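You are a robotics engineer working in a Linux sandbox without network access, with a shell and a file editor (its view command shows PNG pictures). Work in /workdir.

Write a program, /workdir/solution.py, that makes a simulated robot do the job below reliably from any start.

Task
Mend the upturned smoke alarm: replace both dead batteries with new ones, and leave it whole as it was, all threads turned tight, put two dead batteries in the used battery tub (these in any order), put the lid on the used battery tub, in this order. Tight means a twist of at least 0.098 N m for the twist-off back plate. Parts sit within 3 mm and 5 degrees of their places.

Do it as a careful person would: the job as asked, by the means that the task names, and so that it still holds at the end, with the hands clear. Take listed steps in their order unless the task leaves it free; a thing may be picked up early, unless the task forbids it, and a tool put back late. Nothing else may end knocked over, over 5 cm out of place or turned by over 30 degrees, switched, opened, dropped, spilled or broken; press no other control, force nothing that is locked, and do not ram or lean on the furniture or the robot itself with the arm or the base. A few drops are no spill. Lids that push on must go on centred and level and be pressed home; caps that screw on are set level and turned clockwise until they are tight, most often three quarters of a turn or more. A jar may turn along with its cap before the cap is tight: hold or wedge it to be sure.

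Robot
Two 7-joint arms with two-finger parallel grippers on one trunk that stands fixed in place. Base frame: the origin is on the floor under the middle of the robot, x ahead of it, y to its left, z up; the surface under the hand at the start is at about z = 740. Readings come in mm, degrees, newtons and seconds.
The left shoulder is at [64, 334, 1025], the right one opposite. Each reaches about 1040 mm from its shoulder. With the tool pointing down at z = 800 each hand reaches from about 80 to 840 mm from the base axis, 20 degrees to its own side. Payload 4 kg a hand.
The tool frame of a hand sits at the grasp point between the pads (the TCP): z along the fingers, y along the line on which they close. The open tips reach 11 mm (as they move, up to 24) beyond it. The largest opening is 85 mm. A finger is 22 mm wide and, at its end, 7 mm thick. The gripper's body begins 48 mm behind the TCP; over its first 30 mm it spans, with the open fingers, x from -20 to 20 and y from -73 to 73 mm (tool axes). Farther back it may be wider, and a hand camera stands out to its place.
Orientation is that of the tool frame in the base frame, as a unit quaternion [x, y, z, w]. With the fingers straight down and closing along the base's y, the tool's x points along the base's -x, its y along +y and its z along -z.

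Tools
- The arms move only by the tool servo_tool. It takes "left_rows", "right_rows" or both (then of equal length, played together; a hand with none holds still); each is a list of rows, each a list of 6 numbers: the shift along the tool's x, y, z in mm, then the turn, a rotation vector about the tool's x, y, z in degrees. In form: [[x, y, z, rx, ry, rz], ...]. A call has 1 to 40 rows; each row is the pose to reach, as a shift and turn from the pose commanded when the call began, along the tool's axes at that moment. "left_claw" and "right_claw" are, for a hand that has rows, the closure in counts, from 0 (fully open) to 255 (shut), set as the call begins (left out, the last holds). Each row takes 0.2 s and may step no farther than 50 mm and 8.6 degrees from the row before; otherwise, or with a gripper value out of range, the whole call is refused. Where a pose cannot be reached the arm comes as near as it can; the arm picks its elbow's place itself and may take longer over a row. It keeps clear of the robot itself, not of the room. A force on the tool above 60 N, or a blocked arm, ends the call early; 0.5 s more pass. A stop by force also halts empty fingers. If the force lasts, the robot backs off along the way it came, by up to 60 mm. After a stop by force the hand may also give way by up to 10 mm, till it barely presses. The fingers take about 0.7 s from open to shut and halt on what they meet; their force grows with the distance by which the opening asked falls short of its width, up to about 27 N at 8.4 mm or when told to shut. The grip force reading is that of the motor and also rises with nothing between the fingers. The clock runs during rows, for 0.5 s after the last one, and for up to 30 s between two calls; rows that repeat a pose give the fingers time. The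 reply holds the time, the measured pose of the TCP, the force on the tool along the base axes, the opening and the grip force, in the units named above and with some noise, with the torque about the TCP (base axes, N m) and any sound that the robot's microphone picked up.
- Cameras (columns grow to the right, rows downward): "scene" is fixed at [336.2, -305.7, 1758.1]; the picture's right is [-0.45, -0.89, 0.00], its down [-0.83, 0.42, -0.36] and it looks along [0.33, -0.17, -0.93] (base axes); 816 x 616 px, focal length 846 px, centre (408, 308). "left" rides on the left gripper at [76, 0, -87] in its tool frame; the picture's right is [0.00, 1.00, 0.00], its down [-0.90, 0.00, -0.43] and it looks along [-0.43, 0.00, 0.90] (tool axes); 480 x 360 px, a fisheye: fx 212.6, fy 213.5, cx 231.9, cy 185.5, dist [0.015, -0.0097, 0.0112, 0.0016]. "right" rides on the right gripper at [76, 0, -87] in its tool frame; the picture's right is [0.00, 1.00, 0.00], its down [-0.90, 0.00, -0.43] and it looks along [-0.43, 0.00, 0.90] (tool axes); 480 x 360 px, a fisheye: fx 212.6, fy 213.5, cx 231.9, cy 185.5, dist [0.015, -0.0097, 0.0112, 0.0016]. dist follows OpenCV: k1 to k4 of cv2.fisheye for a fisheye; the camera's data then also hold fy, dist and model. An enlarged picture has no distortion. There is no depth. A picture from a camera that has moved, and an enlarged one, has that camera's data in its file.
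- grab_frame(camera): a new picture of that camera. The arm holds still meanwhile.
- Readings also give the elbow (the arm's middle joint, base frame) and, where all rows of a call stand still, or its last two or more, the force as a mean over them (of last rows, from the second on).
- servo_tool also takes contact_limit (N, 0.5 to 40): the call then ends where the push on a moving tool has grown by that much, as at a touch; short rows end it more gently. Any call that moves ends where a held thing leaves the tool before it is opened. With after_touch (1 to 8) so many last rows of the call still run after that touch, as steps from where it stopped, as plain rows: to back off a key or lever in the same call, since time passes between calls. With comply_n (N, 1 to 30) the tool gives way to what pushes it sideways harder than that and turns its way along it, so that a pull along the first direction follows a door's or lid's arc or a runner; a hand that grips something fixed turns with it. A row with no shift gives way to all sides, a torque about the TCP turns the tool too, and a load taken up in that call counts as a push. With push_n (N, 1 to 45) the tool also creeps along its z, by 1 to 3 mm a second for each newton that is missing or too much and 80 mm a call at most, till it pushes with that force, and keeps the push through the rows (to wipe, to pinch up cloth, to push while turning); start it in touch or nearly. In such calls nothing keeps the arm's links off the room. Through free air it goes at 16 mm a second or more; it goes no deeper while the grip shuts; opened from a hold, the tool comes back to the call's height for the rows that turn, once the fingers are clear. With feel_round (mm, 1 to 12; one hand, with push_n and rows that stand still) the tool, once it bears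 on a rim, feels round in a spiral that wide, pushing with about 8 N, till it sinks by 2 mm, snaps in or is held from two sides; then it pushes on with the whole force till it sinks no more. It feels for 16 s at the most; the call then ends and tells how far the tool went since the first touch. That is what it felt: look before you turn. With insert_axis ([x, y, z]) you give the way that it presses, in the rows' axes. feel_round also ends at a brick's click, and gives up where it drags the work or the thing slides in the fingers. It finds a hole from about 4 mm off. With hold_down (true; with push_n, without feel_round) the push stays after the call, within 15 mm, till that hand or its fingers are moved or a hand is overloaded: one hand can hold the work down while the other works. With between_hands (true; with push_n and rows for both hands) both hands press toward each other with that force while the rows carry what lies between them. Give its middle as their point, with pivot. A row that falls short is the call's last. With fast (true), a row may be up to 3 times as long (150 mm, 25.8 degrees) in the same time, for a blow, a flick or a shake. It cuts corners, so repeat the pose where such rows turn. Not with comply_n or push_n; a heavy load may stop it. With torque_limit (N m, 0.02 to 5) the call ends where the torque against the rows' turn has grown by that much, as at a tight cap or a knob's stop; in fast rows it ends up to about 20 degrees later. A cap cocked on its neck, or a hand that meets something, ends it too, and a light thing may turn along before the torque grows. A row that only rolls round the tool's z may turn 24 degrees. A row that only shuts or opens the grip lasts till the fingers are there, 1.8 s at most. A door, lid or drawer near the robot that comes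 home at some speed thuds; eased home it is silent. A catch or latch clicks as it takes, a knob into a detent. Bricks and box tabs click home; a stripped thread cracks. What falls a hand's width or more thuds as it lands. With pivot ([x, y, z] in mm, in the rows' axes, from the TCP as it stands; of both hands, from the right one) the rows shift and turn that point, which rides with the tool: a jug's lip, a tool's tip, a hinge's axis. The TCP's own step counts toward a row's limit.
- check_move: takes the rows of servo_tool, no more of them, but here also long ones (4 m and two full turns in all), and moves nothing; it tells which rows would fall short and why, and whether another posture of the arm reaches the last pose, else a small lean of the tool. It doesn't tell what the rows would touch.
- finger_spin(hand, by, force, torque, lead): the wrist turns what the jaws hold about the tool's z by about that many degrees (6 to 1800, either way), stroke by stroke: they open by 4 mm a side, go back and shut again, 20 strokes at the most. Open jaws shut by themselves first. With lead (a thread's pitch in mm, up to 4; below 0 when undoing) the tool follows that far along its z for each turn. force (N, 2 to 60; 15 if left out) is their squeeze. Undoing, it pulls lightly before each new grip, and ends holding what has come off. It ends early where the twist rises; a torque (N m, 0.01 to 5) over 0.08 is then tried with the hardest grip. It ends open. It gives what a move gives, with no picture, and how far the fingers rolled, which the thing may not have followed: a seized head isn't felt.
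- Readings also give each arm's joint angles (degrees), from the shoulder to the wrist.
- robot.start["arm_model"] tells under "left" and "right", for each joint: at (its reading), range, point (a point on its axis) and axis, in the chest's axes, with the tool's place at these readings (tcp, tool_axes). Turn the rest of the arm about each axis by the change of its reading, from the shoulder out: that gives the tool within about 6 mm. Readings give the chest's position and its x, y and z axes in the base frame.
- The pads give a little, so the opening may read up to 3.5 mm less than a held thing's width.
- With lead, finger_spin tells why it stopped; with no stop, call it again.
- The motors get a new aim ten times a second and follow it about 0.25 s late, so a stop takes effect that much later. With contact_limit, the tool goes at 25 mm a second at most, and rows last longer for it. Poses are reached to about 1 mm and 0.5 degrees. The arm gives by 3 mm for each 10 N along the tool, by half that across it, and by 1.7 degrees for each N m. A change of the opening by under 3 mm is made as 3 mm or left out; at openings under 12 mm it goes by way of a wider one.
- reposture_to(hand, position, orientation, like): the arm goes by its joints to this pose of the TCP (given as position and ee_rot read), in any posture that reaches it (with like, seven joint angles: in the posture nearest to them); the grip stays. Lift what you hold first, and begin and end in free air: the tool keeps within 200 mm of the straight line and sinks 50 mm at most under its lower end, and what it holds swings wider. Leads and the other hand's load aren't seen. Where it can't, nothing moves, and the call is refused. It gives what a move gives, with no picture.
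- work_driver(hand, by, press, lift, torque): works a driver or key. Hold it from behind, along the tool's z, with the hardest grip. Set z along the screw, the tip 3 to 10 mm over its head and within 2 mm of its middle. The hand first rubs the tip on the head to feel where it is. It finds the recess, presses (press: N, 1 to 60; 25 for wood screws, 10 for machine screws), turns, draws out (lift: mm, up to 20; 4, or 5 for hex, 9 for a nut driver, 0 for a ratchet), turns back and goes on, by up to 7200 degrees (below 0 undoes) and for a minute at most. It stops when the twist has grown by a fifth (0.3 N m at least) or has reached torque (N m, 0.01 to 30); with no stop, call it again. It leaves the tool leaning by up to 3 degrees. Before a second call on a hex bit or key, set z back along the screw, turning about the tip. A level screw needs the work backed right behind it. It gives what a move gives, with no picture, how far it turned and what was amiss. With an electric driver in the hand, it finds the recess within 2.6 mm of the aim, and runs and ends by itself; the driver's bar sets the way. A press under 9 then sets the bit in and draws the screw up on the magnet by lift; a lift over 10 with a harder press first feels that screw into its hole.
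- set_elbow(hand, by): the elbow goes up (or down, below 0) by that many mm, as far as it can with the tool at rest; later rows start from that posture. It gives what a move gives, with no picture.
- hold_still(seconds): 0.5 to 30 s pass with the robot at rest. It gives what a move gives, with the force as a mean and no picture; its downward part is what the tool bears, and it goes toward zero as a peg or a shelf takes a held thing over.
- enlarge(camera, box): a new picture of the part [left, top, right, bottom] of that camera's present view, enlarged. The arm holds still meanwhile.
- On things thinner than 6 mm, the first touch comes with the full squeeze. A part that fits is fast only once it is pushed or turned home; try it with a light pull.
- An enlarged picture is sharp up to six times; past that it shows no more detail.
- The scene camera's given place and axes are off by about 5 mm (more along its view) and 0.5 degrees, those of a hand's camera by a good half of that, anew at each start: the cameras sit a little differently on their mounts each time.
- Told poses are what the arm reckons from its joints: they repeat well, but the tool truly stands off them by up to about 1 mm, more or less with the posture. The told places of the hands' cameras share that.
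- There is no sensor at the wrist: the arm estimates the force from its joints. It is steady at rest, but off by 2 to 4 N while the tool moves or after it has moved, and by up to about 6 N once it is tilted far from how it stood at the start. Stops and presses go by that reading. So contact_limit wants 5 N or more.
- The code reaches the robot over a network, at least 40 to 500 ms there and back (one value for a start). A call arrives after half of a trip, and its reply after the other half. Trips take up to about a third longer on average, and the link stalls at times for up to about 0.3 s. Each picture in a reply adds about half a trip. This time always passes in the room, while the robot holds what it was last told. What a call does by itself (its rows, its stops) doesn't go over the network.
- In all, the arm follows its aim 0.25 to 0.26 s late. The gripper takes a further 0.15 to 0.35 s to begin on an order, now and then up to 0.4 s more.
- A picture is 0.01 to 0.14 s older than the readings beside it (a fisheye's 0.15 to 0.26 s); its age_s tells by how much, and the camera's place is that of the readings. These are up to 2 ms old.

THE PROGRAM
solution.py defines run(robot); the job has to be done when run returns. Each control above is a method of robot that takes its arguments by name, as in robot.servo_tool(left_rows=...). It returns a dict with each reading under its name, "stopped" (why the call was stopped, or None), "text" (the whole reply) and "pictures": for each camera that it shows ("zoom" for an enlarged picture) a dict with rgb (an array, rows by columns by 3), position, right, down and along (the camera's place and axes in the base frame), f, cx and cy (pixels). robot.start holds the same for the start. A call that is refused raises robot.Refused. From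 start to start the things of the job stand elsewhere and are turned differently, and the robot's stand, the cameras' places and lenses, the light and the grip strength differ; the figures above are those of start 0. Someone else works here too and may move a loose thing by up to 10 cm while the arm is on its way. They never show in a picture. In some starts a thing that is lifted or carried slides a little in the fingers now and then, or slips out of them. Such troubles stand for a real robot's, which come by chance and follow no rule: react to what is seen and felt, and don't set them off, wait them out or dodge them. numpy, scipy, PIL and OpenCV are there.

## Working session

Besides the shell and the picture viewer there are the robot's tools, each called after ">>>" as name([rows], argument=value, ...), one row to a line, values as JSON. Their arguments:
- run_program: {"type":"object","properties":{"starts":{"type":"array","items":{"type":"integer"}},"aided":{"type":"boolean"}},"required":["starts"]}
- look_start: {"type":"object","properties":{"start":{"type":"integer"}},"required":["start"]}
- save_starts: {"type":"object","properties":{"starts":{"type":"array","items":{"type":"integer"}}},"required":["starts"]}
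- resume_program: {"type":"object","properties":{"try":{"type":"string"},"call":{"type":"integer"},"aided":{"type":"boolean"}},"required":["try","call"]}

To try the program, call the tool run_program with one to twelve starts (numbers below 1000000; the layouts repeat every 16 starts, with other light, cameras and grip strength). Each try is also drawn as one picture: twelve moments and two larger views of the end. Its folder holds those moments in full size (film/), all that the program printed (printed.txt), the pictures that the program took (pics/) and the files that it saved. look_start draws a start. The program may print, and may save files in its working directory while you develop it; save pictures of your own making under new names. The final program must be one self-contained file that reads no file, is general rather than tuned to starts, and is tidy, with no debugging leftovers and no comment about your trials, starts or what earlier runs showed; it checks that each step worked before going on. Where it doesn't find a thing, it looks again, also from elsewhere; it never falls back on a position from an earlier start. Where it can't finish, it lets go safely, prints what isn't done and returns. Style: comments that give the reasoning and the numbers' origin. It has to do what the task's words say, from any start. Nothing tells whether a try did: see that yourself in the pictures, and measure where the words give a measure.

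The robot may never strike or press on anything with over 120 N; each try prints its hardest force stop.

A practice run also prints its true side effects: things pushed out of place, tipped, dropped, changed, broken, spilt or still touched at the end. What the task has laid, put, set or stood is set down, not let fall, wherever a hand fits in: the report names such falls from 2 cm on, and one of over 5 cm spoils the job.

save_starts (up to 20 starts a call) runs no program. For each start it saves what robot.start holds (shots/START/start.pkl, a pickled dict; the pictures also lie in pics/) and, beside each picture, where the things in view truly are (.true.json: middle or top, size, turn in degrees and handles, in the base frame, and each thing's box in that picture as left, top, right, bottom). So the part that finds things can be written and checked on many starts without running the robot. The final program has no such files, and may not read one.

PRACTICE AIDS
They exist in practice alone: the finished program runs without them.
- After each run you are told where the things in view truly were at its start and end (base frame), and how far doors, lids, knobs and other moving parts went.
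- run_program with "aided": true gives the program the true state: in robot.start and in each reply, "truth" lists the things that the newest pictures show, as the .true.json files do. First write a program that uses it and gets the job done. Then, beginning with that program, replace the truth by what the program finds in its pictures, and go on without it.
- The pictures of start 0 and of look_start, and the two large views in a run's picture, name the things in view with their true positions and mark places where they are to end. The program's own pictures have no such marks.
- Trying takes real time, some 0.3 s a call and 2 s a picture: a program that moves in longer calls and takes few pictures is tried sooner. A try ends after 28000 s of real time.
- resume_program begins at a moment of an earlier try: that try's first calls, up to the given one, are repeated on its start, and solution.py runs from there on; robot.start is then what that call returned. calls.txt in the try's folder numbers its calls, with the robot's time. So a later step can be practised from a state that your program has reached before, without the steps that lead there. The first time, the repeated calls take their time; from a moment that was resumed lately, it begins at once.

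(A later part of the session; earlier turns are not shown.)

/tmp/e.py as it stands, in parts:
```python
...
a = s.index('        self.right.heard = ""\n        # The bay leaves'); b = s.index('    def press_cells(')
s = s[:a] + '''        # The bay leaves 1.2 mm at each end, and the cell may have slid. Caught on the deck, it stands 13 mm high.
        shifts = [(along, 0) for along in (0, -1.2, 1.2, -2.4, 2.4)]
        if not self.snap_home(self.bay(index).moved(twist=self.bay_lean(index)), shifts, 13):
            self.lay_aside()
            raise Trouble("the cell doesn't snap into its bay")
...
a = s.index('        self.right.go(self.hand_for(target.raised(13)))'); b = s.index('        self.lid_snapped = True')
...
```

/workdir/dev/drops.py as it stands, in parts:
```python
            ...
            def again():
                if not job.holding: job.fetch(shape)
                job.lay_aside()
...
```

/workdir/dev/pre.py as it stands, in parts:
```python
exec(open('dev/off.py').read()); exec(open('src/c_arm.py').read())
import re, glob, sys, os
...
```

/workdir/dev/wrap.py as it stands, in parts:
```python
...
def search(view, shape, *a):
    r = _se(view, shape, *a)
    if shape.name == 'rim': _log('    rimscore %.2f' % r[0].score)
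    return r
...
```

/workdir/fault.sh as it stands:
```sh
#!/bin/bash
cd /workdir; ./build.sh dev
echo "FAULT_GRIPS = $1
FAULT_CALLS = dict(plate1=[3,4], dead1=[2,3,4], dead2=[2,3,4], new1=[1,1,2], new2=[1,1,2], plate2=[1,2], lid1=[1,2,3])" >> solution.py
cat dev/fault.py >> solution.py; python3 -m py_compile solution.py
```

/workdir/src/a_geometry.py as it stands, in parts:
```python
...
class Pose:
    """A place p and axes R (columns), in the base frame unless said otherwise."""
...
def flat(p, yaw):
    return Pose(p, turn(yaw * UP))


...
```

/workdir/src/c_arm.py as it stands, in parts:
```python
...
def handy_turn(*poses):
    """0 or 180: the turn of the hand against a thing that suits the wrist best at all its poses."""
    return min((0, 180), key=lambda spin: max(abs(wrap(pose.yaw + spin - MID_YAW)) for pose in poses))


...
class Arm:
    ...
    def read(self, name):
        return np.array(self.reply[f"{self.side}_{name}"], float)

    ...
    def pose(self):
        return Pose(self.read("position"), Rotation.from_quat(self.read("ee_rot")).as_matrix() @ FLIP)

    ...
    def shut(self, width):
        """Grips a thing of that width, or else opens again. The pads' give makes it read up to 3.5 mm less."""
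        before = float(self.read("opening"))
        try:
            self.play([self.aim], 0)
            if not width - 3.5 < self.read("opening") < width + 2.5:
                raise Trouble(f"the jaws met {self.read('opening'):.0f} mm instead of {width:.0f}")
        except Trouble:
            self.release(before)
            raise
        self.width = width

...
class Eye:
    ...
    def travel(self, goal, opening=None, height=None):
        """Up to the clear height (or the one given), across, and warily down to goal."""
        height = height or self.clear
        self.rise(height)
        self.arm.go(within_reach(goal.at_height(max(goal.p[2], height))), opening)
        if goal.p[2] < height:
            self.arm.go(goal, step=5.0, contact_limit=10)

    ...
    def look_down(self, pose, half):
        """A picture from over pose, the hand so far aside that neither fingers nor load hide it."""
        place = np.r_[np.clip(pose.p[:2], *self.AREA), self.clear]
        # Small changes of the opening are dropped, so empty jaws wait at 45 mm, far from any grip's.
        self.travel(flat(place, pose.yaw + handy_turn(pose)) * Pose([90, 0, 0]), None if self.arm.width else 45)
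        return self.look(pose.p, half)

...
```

```bash
cd /workdir; grep -n "DROPPED\|TROUBLE\|> turn_over\|> pick_up\|< *locate\|> grip\|held" runs/049_start160/log.txt | tail -40 | cut -c1-200
```

```text
41:> pick_up lid None
59:<  locate [ 786.9 -218.3  751.6] y91.1 l[-1.1 -0.5]
61:> grip lid [ 786.9 -218.3  751.6] y91.1 l[-1.1 -0.5] None
68:   held [  0.2   0.  -11. ] y0.0 l[0.  0.3]  TRUE d=[ 0.6 -1.3  6.6] dy=-179.9 tilt 0
85:DROPPED green tub lid ([633.0, -273.0, 745.0], 0)
87:> pick_up lid None
104:<  locate [ 633.2 -274.1  751.5] y92.9 l[-0.9 -0.1]
106:> grip lid [ 633.2 -274.1  751.5] y92.9 l[-0.9 -0.1] None
116:<  grip TROUBLE the fingers don't get down beside the lid
122:> pick_up lid None
137:<  locate [ 631.4 -229.8  751.5] y92.5 l[-0.5 -0.1]
139:> grip lid [ 631.4 -229.8  751.5] y92.5 l[-0.5 -0.1] None
146:   held [ -0.2   0.  -12. ] y0.0 l[ 0.  -0.1]  TRUE d=[ 0.7 -0.8  6.5] dy=-179.2 tilt 0
218:> pick_up lid None
232:<  locate [ 559.3 -423.2  751.3] y-0.1 l[-0.6 -0.8]
234:> grip lid [ 559.3 -423.2  751.3] y-0.1 l[-0.6 -0.8] None
241:   held [  0.4   0.  -11.9] y180.0 l[ 0.  -0.1]  TRUE d=[-0.7 -1.2  6.3] dy=-0.1 tilt 0
242:> turn_over
250:<  turn_over TROUBLE the left hand doesn't get to [ 477. -246.  915.]
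446:> turn_over
452:<  turn_over TROUBLE the left hand doesn't get to [ 477. -246.  915.]
```

```bash
cd /workdir; sed -n 218,275p runs/049_start160/log.txt | cut -c1-220; cat runs/049_start160/printed.txt; echo ------; grep -n "DROPPED" runs/049_start157/log.txt; cat runs/049_start157/printed.txt | cut -c1-200
```

```text
> pick_up lid None
> locate lid 72.00
> inspect lid [ 560.1 -421.2  751.7] y-180.0 l[ 0.2 -0.1] 
      #117 t211 r [ 470.2 -421.2  849.8] y179.9 F [0.3 0.3 0.8] Tz -0.07 op 45.1 elb 1390 {'right_claw': 120}  
      #118 view 43
    pick lid score 0.71
<  inspect ( [ 560.1 -423.8  751.1] y0.0 l[0. 0.])
    fit lid 1 [ 559.6 -423.1  751.1] y-0.2 l[0. 0.] q0.71  TRUE d=[-0.4 -1.1  6.1] dy=-0.2 tilt 0
      #119 t214 r [ 559.4 -423.   850.1] y179.9 F [ 2.3 -1.   1.4] Tz 0.03 op 72.2 elb 1354 {'right_claw': 40}  
      #120 view 44
    fit lid 2 [ 559.3 -423.2  751.3] y-0.1 l[-0.6 -0.8] q0.78  TRUE d=[-0.7 -1.2  6.3] dy=-0.1 tilt 0
    fit lid 1 [ 559.3 -423.1  751.3] y-0.1 l[-0.6 -0.8] q0.69  TRUE d=[-0.7 -1.1  6.3] dy=-0.1 tilt 0
    fit lid 1 [ 559.4 -423.3  751.3] y-0.1 l[-0.6 -0.8] q0.89  TRUE d=[-0.6 -1.3  6.3] dy=-0.1 tilt 0
    agree lid 0.79
<  locate [ 559.3 -423.2  751.3] y-0.1 l[-0.6 -0.8]
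      #121 view 45
> grip lid [ 559.3 -423.2  751.3] y-0.1 l[-0.6 -0.8] None
      #122 t218 r [ 559.5 -423.   850.2] y179.9 F [ 2.3 -1.   1.5] Tz 0.03 op 72.2 elb 1354 {'right_claw': 40}  
      #123 t222 r [ 559.4 -423.   780. ] y179.9 F [ 2.2 -1.6  0.3] Tz -0.13 op 72.2 elb 1321 {'contact_limit': 10}  
> feel [ 559.3 -423.2  761.8] y179.9 l[0. 0.] 2.00
      #124 t225 r [ 559.4 -422.9  761.5] y179.9 F [ 0.5 -0.5  1.2] Tz -0.18 op 72.2 elb 1311 {'contact_limit': 6}  
<  feel -0.28
      #125 t230 r [ 559.7 -423.2  763.2] y179.9 F [ 0.4 -0.5  2.7] Tz 0.04 op 60.3 elb 1313 {'right_claw': 255}  
   held [  0.4   0.  -11.9] y180.0 l[ 0.  -0.1]  TRUE d=[-0.7 -1.2  6.3] dy=-0.1 tilt 0
> turn_over
      #126 t232 r [ 559.  -422.8  850.1] y179.9 F [ 0.5 -0.4 -0.2] Tz -0.02 op 60.3 elb 1354   
      #127 t237 r [ 485.4 -280.3  930.4] y90.0 F [ 1.5 -0.8 -2.1] Tz -0.11 op 60.3 elb 1322   
      #128 t238 l [ 376.4  100.3 1040.1] y129.8 F [-0.6  1.3  0.9] Tz -0.1 op 0.0 elb 1435 {'hand': 'left', 'position': [376.0, 100.0, 1040.0], 'like': [55, 12, 24, 95, -5, 74, 20], 'orientation': [0.9063077870366499, -0
      #129 t242 l [ 478.2 -194.6  914.2] y120.0 F [-0.7  1.2 -1.5] Tz 0.02 op 81.8 elb 1211 {'left_claw': 10}  
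      #130 t245 l [ 480.8 -236.9  912.7] y120.9 F [-0.9  4.3 -1.1] Tz 0.02 op 82.1 elb 1202 {'contact_limit': 10}  (left hand): the force on the tool changed by as muc 
      #131 t246 l [ 480.7 -241.7  913. ] y120.6 F [ 1.3 11.  -2.8] Tz 0.09 op 82.9 elb 1201 {'contact_limit': 10}  
      #132 t248 l [ 479.1 -242.9  913.4] y120.9 F [ 4.1 13.6 -4. ] Tz 0.11 op 83.2 elb 1199 {'contact_limit': 10}  
<  turn_over TROUBLE the left hand doesn't get to [ 477. -246.  915.]
> withdraw
      #133 t249 l [ 474.4 -200.2  917.4] y119.4 F [ 0.4  2.9 -1.2] Tz -0.19 op 81.8 elb 1207   
      #134 t251 l [ 479.  -192.4  912.8] y120.6 F [ 0.4  3.3 -0.8] Tz -0.32 op 81.8 elb 1207   
      #135 t254 l [ 376.6  100.  1041.7] y130.2 F [-0.9  0.2  0.9] Tz -0.15 op 0.0 elb 1434 {'left_claw': 255}  
> fetch lid
> inspect tub [ 566.7 -368.3  775.3] y-0.0 l[0. 0.] 
      #136 t258 r [ 476.  -374.   851.3] y179.4 F [ 1.  -1.   0.1] Tz -0.07 op 60.3 elb 1391   
      #137 t259 r [ 476.8 -368.5  849.8] y179.9 F [ 1.9 -0.2  0.4] Tz -0.12 op 60.3 elb 1391   
      #138 view 46
    pick tub score 0.43
> inspect tub [ 651.7 -368.3  775.3] y-0.0 l[0. 0.] 
      #139 t261 r [ 561.3 -368.   849.7] y179.9 F [ 2.6 -0.2  0.1] Tz -0.07 op 60.3 elb 1356   
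      #140 view 47
    pick tub score 0.70
      #141 t265 r [ 705.2 -332.7  850. ] y91.5 F [1.8 0.1 1.2] Tz 0.03 op 60.3 elb 1259   
      #142 view 48
    pick tub score 0.76
> inspect tub [ 609.2 -294.7  775.3] y-0.0 l[0. 0.] 
      #143 t269 r [ 518.9 -294.6  850.1] y179.9 F [ 1.2  0.5 -1. ] Tz 0.0 op 60.3 elb 1375   
      #144 view 49
    pick tub score 0.47
> inspect tub [ 524.2 -294.7  775.3] y-0.0 l[0. 0.] 
      #145 t271 r [ 434.5 -294.7  850.5] y179.9 F [ 2.2  0.9 -1. ] Tz -0.12 op 60.3 elb 1405   
      #146 view 50
    pick tub score 0.43
DROP (745, 0) -> True 41 (745, 0) tub moved 185
TROUBLE the left hand doesn't get to [ 477. -246.  915.]
TROUBLE the tub is nowhere to be seen
TROUBLE the tub is nowhere to be seen
TROUBLE the tub is nowhere to be seen
TROUBLE the left hand doesn't get to [ 477. -246.  915.]
------
85:DROPPED green tub lid ([525.0, -237.0, 763.0], 40)
240:DROPPED green tub lid ([538.0, -210.0, 763.0], 40)
416:DROPPED green tub lid ([522.0, -217.0, 745.0], 180)
DROP (763, 40) -> True 41 (745, 0) tub moved 1
DROP (763, 40) -> True 41 (745, 0) tub moved 1
down DROP (745, 180) While trying to recover: the left hand doesn't get to [ 477. -246.  914.]
While trying to recover: the left hand doesn't get to [ 477. -246.  914.]
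While trying to recover: the left hand doesn't get to [ 477. -246.  914.]
While trying to recover: the left hand doesn't get to [ 477. -246.  914.]
While trying to recover: the left hand doesn't get to [ 477. -246.  914.]
While trying to recover: the left hand doesn't get to [ 477. -246.  914.]
While trying to recover: the left hand doesn't get to [ 477. -246.  914.]
-> False 205 (745, 180) tub moved 177
```

View /workdir/runs/049_start160/film.png

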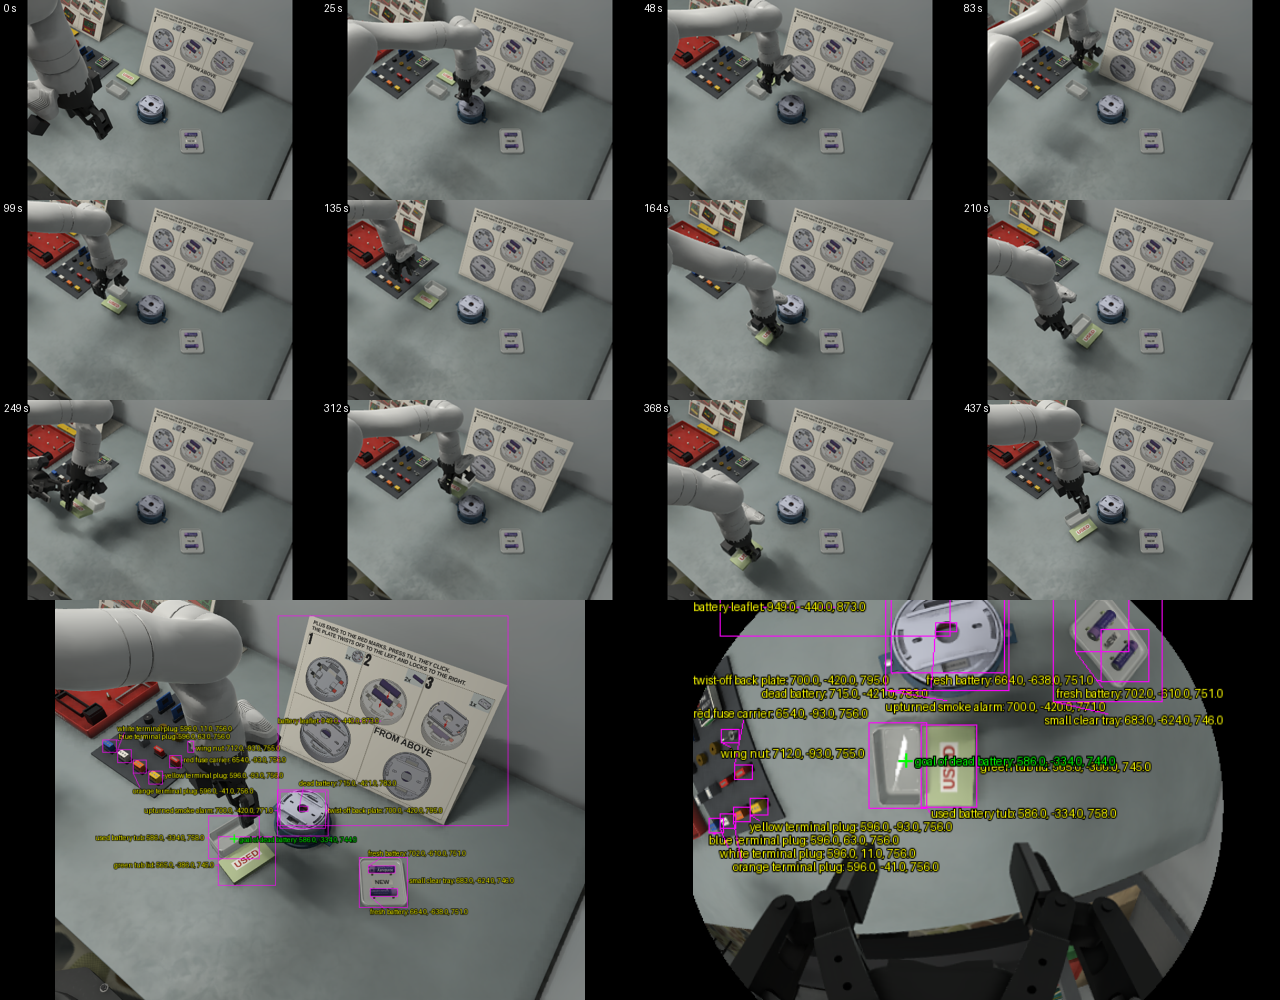

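```bash
cd /workdir; cat > /tmp/ops.py <<'E'
import glob,re,collections,numpy as np
D=collections.defaultdict(list)
for f in sorted(glob.glob('runs/0[34]*/log.txt')):
    L=open(f).read().splitlines(); shape=None
    for i,l in enumerate(L):
        m=re.match(r'> grip (lid|back plate|new battery|dead battery) (.*)',l)
        if m: shape=m.group(1); g=l
        if l.startswith('   held') and shape and "'right_claw': 255" in L[i-1]:
            op=float(re.search(r'op ([\d.]+)',L[i-1]).group(1)); lean=np.linalg.norm([float(x) for x in re.search(r'l\[(.*?)\]',g).group(1).split()])
            D[shape].append((op,round(lean),f.split('/')[1])); shape=None
for k,v in D.items():
    o=np.array([x[0] for x in v]); print(k,len(v),np.percentile(o,[0,1,10,50,90,99,100]))
    print('  top',sorted(v)[-14:]); print('  low',sorted(v)[:5])
E
python3 /tmp/ops.py
```

```text
back plate 318 [53.8 53.8 53.9 54.  54.1 54.1 54.4]
  top [(54.1, 1, '030_start76'), (54.1, 1, '037_start83'), (54.1, 1, '037_start83'), (54.1, 1, '040_start110'), (54.1, 1, '040_start110'), (54.1, 1, '041_start103'), (54.1, 1, '046_start147'), (54.1, 1, '046_start147'), (54.1, 1, '046_start147'), (54.1, 1, '046_start147'), (54.1, 1, '047_start148'), (54.1, 1, '047_start148'), (54.3, 0, '036_start75'), (54.4, 0, '039_start103')]
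  low [(53.8, 0, '039_start107'), (53.8, 0, '039_start107'), (53.8, 0, '039_start107'), (53.8, 0, '042_start121'), (53.8, 0, '042_start121')]
dead battery 116 [13.9  13.9  13.9  14.   14.1  14.27 14.5 ]
  top [(14.1, 0, '040_start115'), (14.1, 0, '040_start115'), (14.1, 0, '040_start117'), (14.1, 0, '040_start117'), (14.1, 0, '042_start123'), (14.1, 0, '042_start123'), (14.1, 0, '042_start125'), (14.1, 0, '042_start125'), (14.1, 0, '042_start128'), (14.1, 0, '042_start128'), (14.1, 0, '042_start130'), (14.1, 0, '042_start130'), (14.3, 0, '042_start127'), (14.5, 0, '037_start88')]
  low [(13.9, 0, '030_start76'), (13.9, 0, '030_start76'), (13.9, 0, '036_start80'), (13.9, 0, '036_start80'), (13.9, 0, '036_start81')]
new battery 116 [13.9   13.9   13.9   14.    14.1   14.355 14.5  ]
  top [(14.1, 1, '037_start90'), (14.1, 1, '039_start100'), (14.1, 1, '039_start101'), (14.1, 1, '039_start98'), (14.1, 1, '039_start99'), (14.1, 1, '042_start123'), (14.1, 1, '042_start128'), (14.1, 2, '037_start82'), (14.1, 2, '039_start102'), (14.1, 3, '030_start75'), (14.1, 4, '036_start75'), (14.1, 5, '036_start75'), (14.4, 1, '039_start102'), (14.5, 0, '040_start118')]
  low [(13.9, 0, '030_start76'), (13.9, 0, '037_start83'), (13.9, 0, '037_start83'), (13.9, 0, '037_start89'), (13.9, 0, '037_start89')]
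lid 257 [57.5 57.5 57.5 57.7 58.1 60.4 60.4]
  top [(58.1, 12, '048_start152'), (58.1, 20, '049_start157'), (58.1, 20, '049_start158'), (58.1, 20, '049_start158'), (59.6, 42, '038_start95'), (60.3, 1, '049_start160'), (60.3, 1, '049_start160'), (60.4, 0, '049_start157'), (60.4, 0, '049_start157'), (60.4, 1, '049_start157'), (60.4, 1, '049_start157'), (60.4, 1, '049_start157'), (60.4, 1, '049_start157'), (60.4, 2, '049_start157')]
  low [(57.5, 0, '037_start85'), (57.5, 0, '037_start92'), (57.5, 0, '038_start95'), (57.5, 0, '039_start105'), (57.5, 0, '046_start142')]
```

```bash
cd /workdir; cat runs/049_start156/printed.txt | cut -c1-200; cat runs/049_start161/printed.txt | cut -c1-200; grep -n "DROPPED" runs/049_start156/log.txt runs/049_start161/log.txt
```

```text
DROP (745, 180) -> True 64 (745, 0) tub moved 0
DROP (745, 180) -> True 63 (745, 0) tub moved 0
DROP (769, 90) While trying to recover: the right hand doesn't get to [ 241. -340.  849.]
While trying to recover: the right hand doesn't get to [ 241. -340.  849.]
While trying to recover: the right hand doesn't get to [ 241. -340.  849.]
While trying to recover: the right hand doesn't get to [ 241. -340.  849.]
While trying to recover: the right hand doesn't get to [ 241. -340.  849.]
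While trying to recover: the right hand doesn't get to [ 241. -340.  849.]
While trying to recover: the right hand doesn't get to [ 241. -340.  849.]
-> False 79 (769, 90) tub moved 1
DROP (769, 90) While trying to recover: the lid is nowhere to be seen
While trying to recover: the lid is nowhere to be seen
While trying to recover: the lid is nowhere to be seen
While trying to recover: the lid is nowhere to be seen
While trying to recover: the lid is nowhere to be seen
While trying to recover: the lid is nowhere to be seen
While trying to recover: the lid is nowhere to be seen
-> False 254 (769, 90) tub moved 1
runs/049_start156/log.txt:82:DROPPED green tub lid ([456.0, -276.0, 745.0], 180)
runs/049_start156/log.txt:244:DROPPED green tub lid ([393.0, -264.0, 745.0], 180)
runs/049_start156/log.txt:406:DROPPED green tub lid ([402.0, -328.0, 769.0], 90)
runs/049_start161/log.txt:83:DROPPED green tub lid ([497.0, -238.0, 769.0], 90)
```

```bash
cd /workdir; cat > /tmp/minx.py <<'E'
import glob,re,numpy as np
P=[]
for f in sorted(glob.glob('runs/0[234]*/log.txt')):
    for l in open(f):
        m=re.match(r'\s+#\d+ t\d+ r \[(.*?)\] y(\S+)',l)
        if m:
            p=[float(x) for x in m.group(1).split()]
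            if p[0]<340: P.append((p,float(m.group(2)),f.split('/')[1]))
P.sort(key=lambda a:a[0][0])
seen=set()
for p,y,f in P:
    k=(round(p[0]/10),round(p[1]/20),f)
    if k not in seen: seen.add(k); print(p,y,f)
E
python3 /tmp/minx.py | head -40; grep -n "241\." -B3 -A3 runs/049_start156/log.txt | head -30 | cut -c1-200; cat dev/fault.py
```

```text
[235.5, -237.2, 849.4] -121.2 048_start149
[240.9, -138.3, 849.2] 171.9 048_start149
[240.9, -221.4, 849.1] 149.7 048_start149
[241.4, -187.3, 849.9] -168.4 048_start149
[242.5, -199.8, 848.9] -166.6 048_start149
[246.5, -325.3, 851.3] 173.0 049_start156
[249.0, -207.4, 775.7] 149.7 048_start149
[249.4, -304.2, 849.7] 173.0 049_start156
[251.5, -239.8, 849.1] -149.7 048_start149
[256.0, -145.8, 849.1] 170.9 048_start149
[256.7, -266.1, 849.0] 173.5 049_start156
[257.1, -273.2, 850.2] -144.4 048_start149
[258.9, -195.4, 848.9] -144.8 048_start149
[267.9, -173.8, 775.1] 150.1 048_start149
[274.8, -104.5, 849.5] 149.9 048_start149
[276.2, -311.8, 849.7] -126.7 048_start149
[283.8, -278.3, 849.0] -119.7 048_start149
[283.9, -425.5, 849.7] -120.4 048_start149
[284.2, -352.6, 849.3] -120.2 048_start149
[285.1, -352.8, 849.8] -120.2 048_start149
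[285.1, -425.5, 849.6] -120.2 048_start149
[298.6, -169.5, 849.0] -168.0 048_start149
[299.2, -339.5, 848.9] 173.2 049_start156
[304.4, -277.3, 848.7] -173.3 049_start156
[307.4, -323.0, 849.5] 167.4 049_start156
[310.4, -345.5, 849.6] -174.7 049_start156
[313.0, -165.0, 776.3] 103.6 048_start149
[313.4, -120.2, 848.7] 149.3 048_start149
[313.9, -259.2, 849.5] -139.4 026_start59
[315.0, -258.8, 849.5] -139.8 026_start59
[316.2, -154.3, 849.1] 124.8 048_start149
[318.0, -317.2, 849.3] -140.0 039_start107
[318.5, -317.9, 848.7] -139.9 036_start75
[318.5, -366.6, 848.5] 163.7 039_start108
[318.7, -315.1, 848.8] -140.4 030_start75
[318.7, -368.1, 849.7] 163.7 042_start124
[318.8, -316.6, 849.5] -139.7 042_start123
[319.0, -420.8, 849.6] 179.9 048_start153
[319.7, -367.9, 849.8] 164.3 030_start76
[319.7, -316.9, 850.2] -139.5 037_start91
427-      #223 t466 r [ 248.8 -311.1  850.4] y173.0 F [-1.   1.6 -0.3] Tz -0.17 op 44.8 elb 1372 {'right_claw': 120}  
428-      #224 t467 r [ 247.4 -320.6  851.3] y173.0 F [1.6 0.2 1.7] Tz -0.03 op 44.8 elb 1374 {'right_claw': 120}  
429-      #225 t468 r [ 246.9 -325.3  851.7] y173.0 F [1.7 0.4 1.9] Tz -0.03 op 44.8 elb 1375 {'right_claw': 120}  
430:<  inspect TROUBLE the right hand doesn't get to [ 241. -340.  849.]
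431:<  locate TROUBLE the right hand doesn't get to [ 241. -340.  849.]
432:<  pick_up TROUBLE the right hand doesn't get to [ 241. -340.  849.]
433:<  fetch TROUBLE the right hand doesn't get to [ 241. -340.  849.]
434-> withdraw
435-> fetch lid
436-> pick_up lid None
--
455-      #234 t487 r [ 249.9 -304.   849.7] y173.0 F [-0.5  0.2  0.1] Tz -0.01 op 44.8 elb 1371 {'right_claw': 120}  
456-      #235 t488 r [ 248.7 -315.8  850.6] y173.0 F [-0.7 -0.1  0.8] Tz -0.18 op 44.8 elb 1372 {'right_claw': 120}  
457-      #236 t488 r [ 247.5 -322.7  851.6] y172.9 F [-0.5  0.4  0.2] Tz 0.02 op 44.8 elb 1375 {'right_claw': 120}  
458:<  inspect TROUBLE the right hand doesn't get to [ 241. -340.  849.]
459:<  locate TROUBLE the right hand doesn't get to [ 241. -340.  849.]
460:<  pick_up TROUBLE the right hand doesn't get to [ 241. -340.  849.]
461:<  fetch TROUBLE the right hand doesn't get to [ 241. -340.  849.]
462-> withdraw
463-> fetch lid
464-> pick_up lid None
--
483-      #245 t507 r [ 249.4 -304.2  849.7] y173.0 F [ 1.1  0.9 -1.1] Tz -0.18 op 44.8 elb 1370 {'right_claw': 120}  
484-      #246 t508 r [ 249.4 -315.3  851. ] y173.0 F [ 1.1  1.8 -0.4] Tz -0.12 op 44.8 elb 1373 {'right_claw': 120}  
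485-      #247 t509 r [ 247.5 -322.9  852.4] y173.0 F [ 0.1  2.2 -2.5] Tz -0.14 op 44.8 elb 1375 {'right_claw': 120}  
486:<  inspect TROUBLE the right hand doesn't get to [ 241. -340.  849.]
487:<  locate TROUBLE the right hand doesn't get to [ 241. -340.  849.]
488:<  pick_up TROUBLE the right hand doesn't get to [ 241. -340.  849.]
489:<  fetch TROUBLE the right hand doesn't get to [ 241. -340.  849.]
490-> withdraw

# ======================================================================== DEV ONLY: drops
import os as _os
_rng = np.random.default_rng(int.from_bytes(_os.urandom(4), 'little'))
_F = dict(grips=0, since=0, plan={})
for _g in FAULT_GRIPS:
    _F['plan'][_g] = (int(_rng.choice(FAULT_CALLS[_g])), float(_rng.uniform(0.25, 1.0)))
_log('FAULTS', _F['plan'], _os.getcwd())
_shut = Arm.shut
def _shut2(self, width):
    _shut(self, width); _F['since'] = 0
    key = {54.0: 'plate', 58.0: 'lid'}.get(width) or ('new' if _F.get('new') else 'dead')
    _F['key'] = key + str(_F.get('n' + key, 1))
Arm.shut = _shut2
def _mark(name, key, n):
    g = getattr(Job, name)
    def f(self, *a):
        _F['new'] = key == 'new'; _F['n' + key] = n(self, *a); return g(self, *a)
    setattr(Job, name, f)
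_mark('take_plate_off', 'plate', lambda s: 1); _mark('seat_plate', 'plate', lambda s: 2); _mark('lock_plate', 'plate', lambda s: 3)
_mark('bin_dead_cell', 'dead', lambda s: s.binned + 1); _mark('fill_bay', 'new', lambda s, i: i + 1)
_get = _R.__getattr__
def _get2(s, n):
    f = _get(s, n)
    if n != 'servo_tool': return f
    def h(**k):
        if 'right_rows' in k and _F.get('key') in _F['plan'] and k.get('right_claw') != 255:
            _F['since'] += 1
            call, frac = _F['plan'][_F['key']]
            if _F['since'] == call:
                del _F['plan'][_F['key']]
                rows = k['right_rows']; m = max(1, int(round((len(rows) - 2) * frac)))
                r = f(right_rows=rows[:m])
                _log('DROP', _F['key'], r['right_position'])
                f(right_rows=[[0] * 6], right_claw=int((85.4 - r['right_opening'] - 5) / 0.337))
                f(right_rows=[[0] * 6] * 3)
                r = dict(f(right_rows=[[0] * 6], right_claw=255)); r['stopped'] = 'the held thing left the tool'
                return r
        return f(**k)
    return h
_R.__getattr__ = _get2
```

```bash
cd /workdir; python3 - <<'E'
import re
p='src/c_arm.py'; s=open(p).read()
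s=s.replace('''        """Grips a thing of that width, or else opens again. The pads' give makes it read up to 3.5 mm less."""
''','''        """Grips a thing of that width, or else opens again.

        The pads' give makes it read up to 3.5 mm less; the tub's wall, if caught with it, 2.5 mm more.
        """
''')
s=s.replace("< width + 2.5:","< width + 1.5:")
old='''        place = np.r_[np.clip(pose.p[:2], *self.AREA), self.clear]
        # Small changes of the opening are dropped, so empty jaws wait at 45 mm, far from any grip's.
        self.travel(flat(place, pose.yaw + handy_turn(pose)) * Pose([90, 0, 0]), None if self.arm.width else 45)
'''
new='''        hand = flat([*np.clip(pose.p[:2], *self.AREA), self.clear], pose.yaw + handy_turn(pose)) * Pose([90, 0, 0])
        hand.p[0] = max(hand.p[0], 300)  # the elbow doesn't fold far enough to come much nearer
        # Small changes of the opening are dropped, so empty jaws wait at 45 mm, far from any grip's.
        self.travel(hand, None if self.arm.width else 45)
'''
assert old in s
s=s.replace(old,new)
open(p,'w').write(s)
E
./fault.sh "['plate1','lid1']"; awk 'length>120' src/*.py
```

```text
1459 solution.py
```

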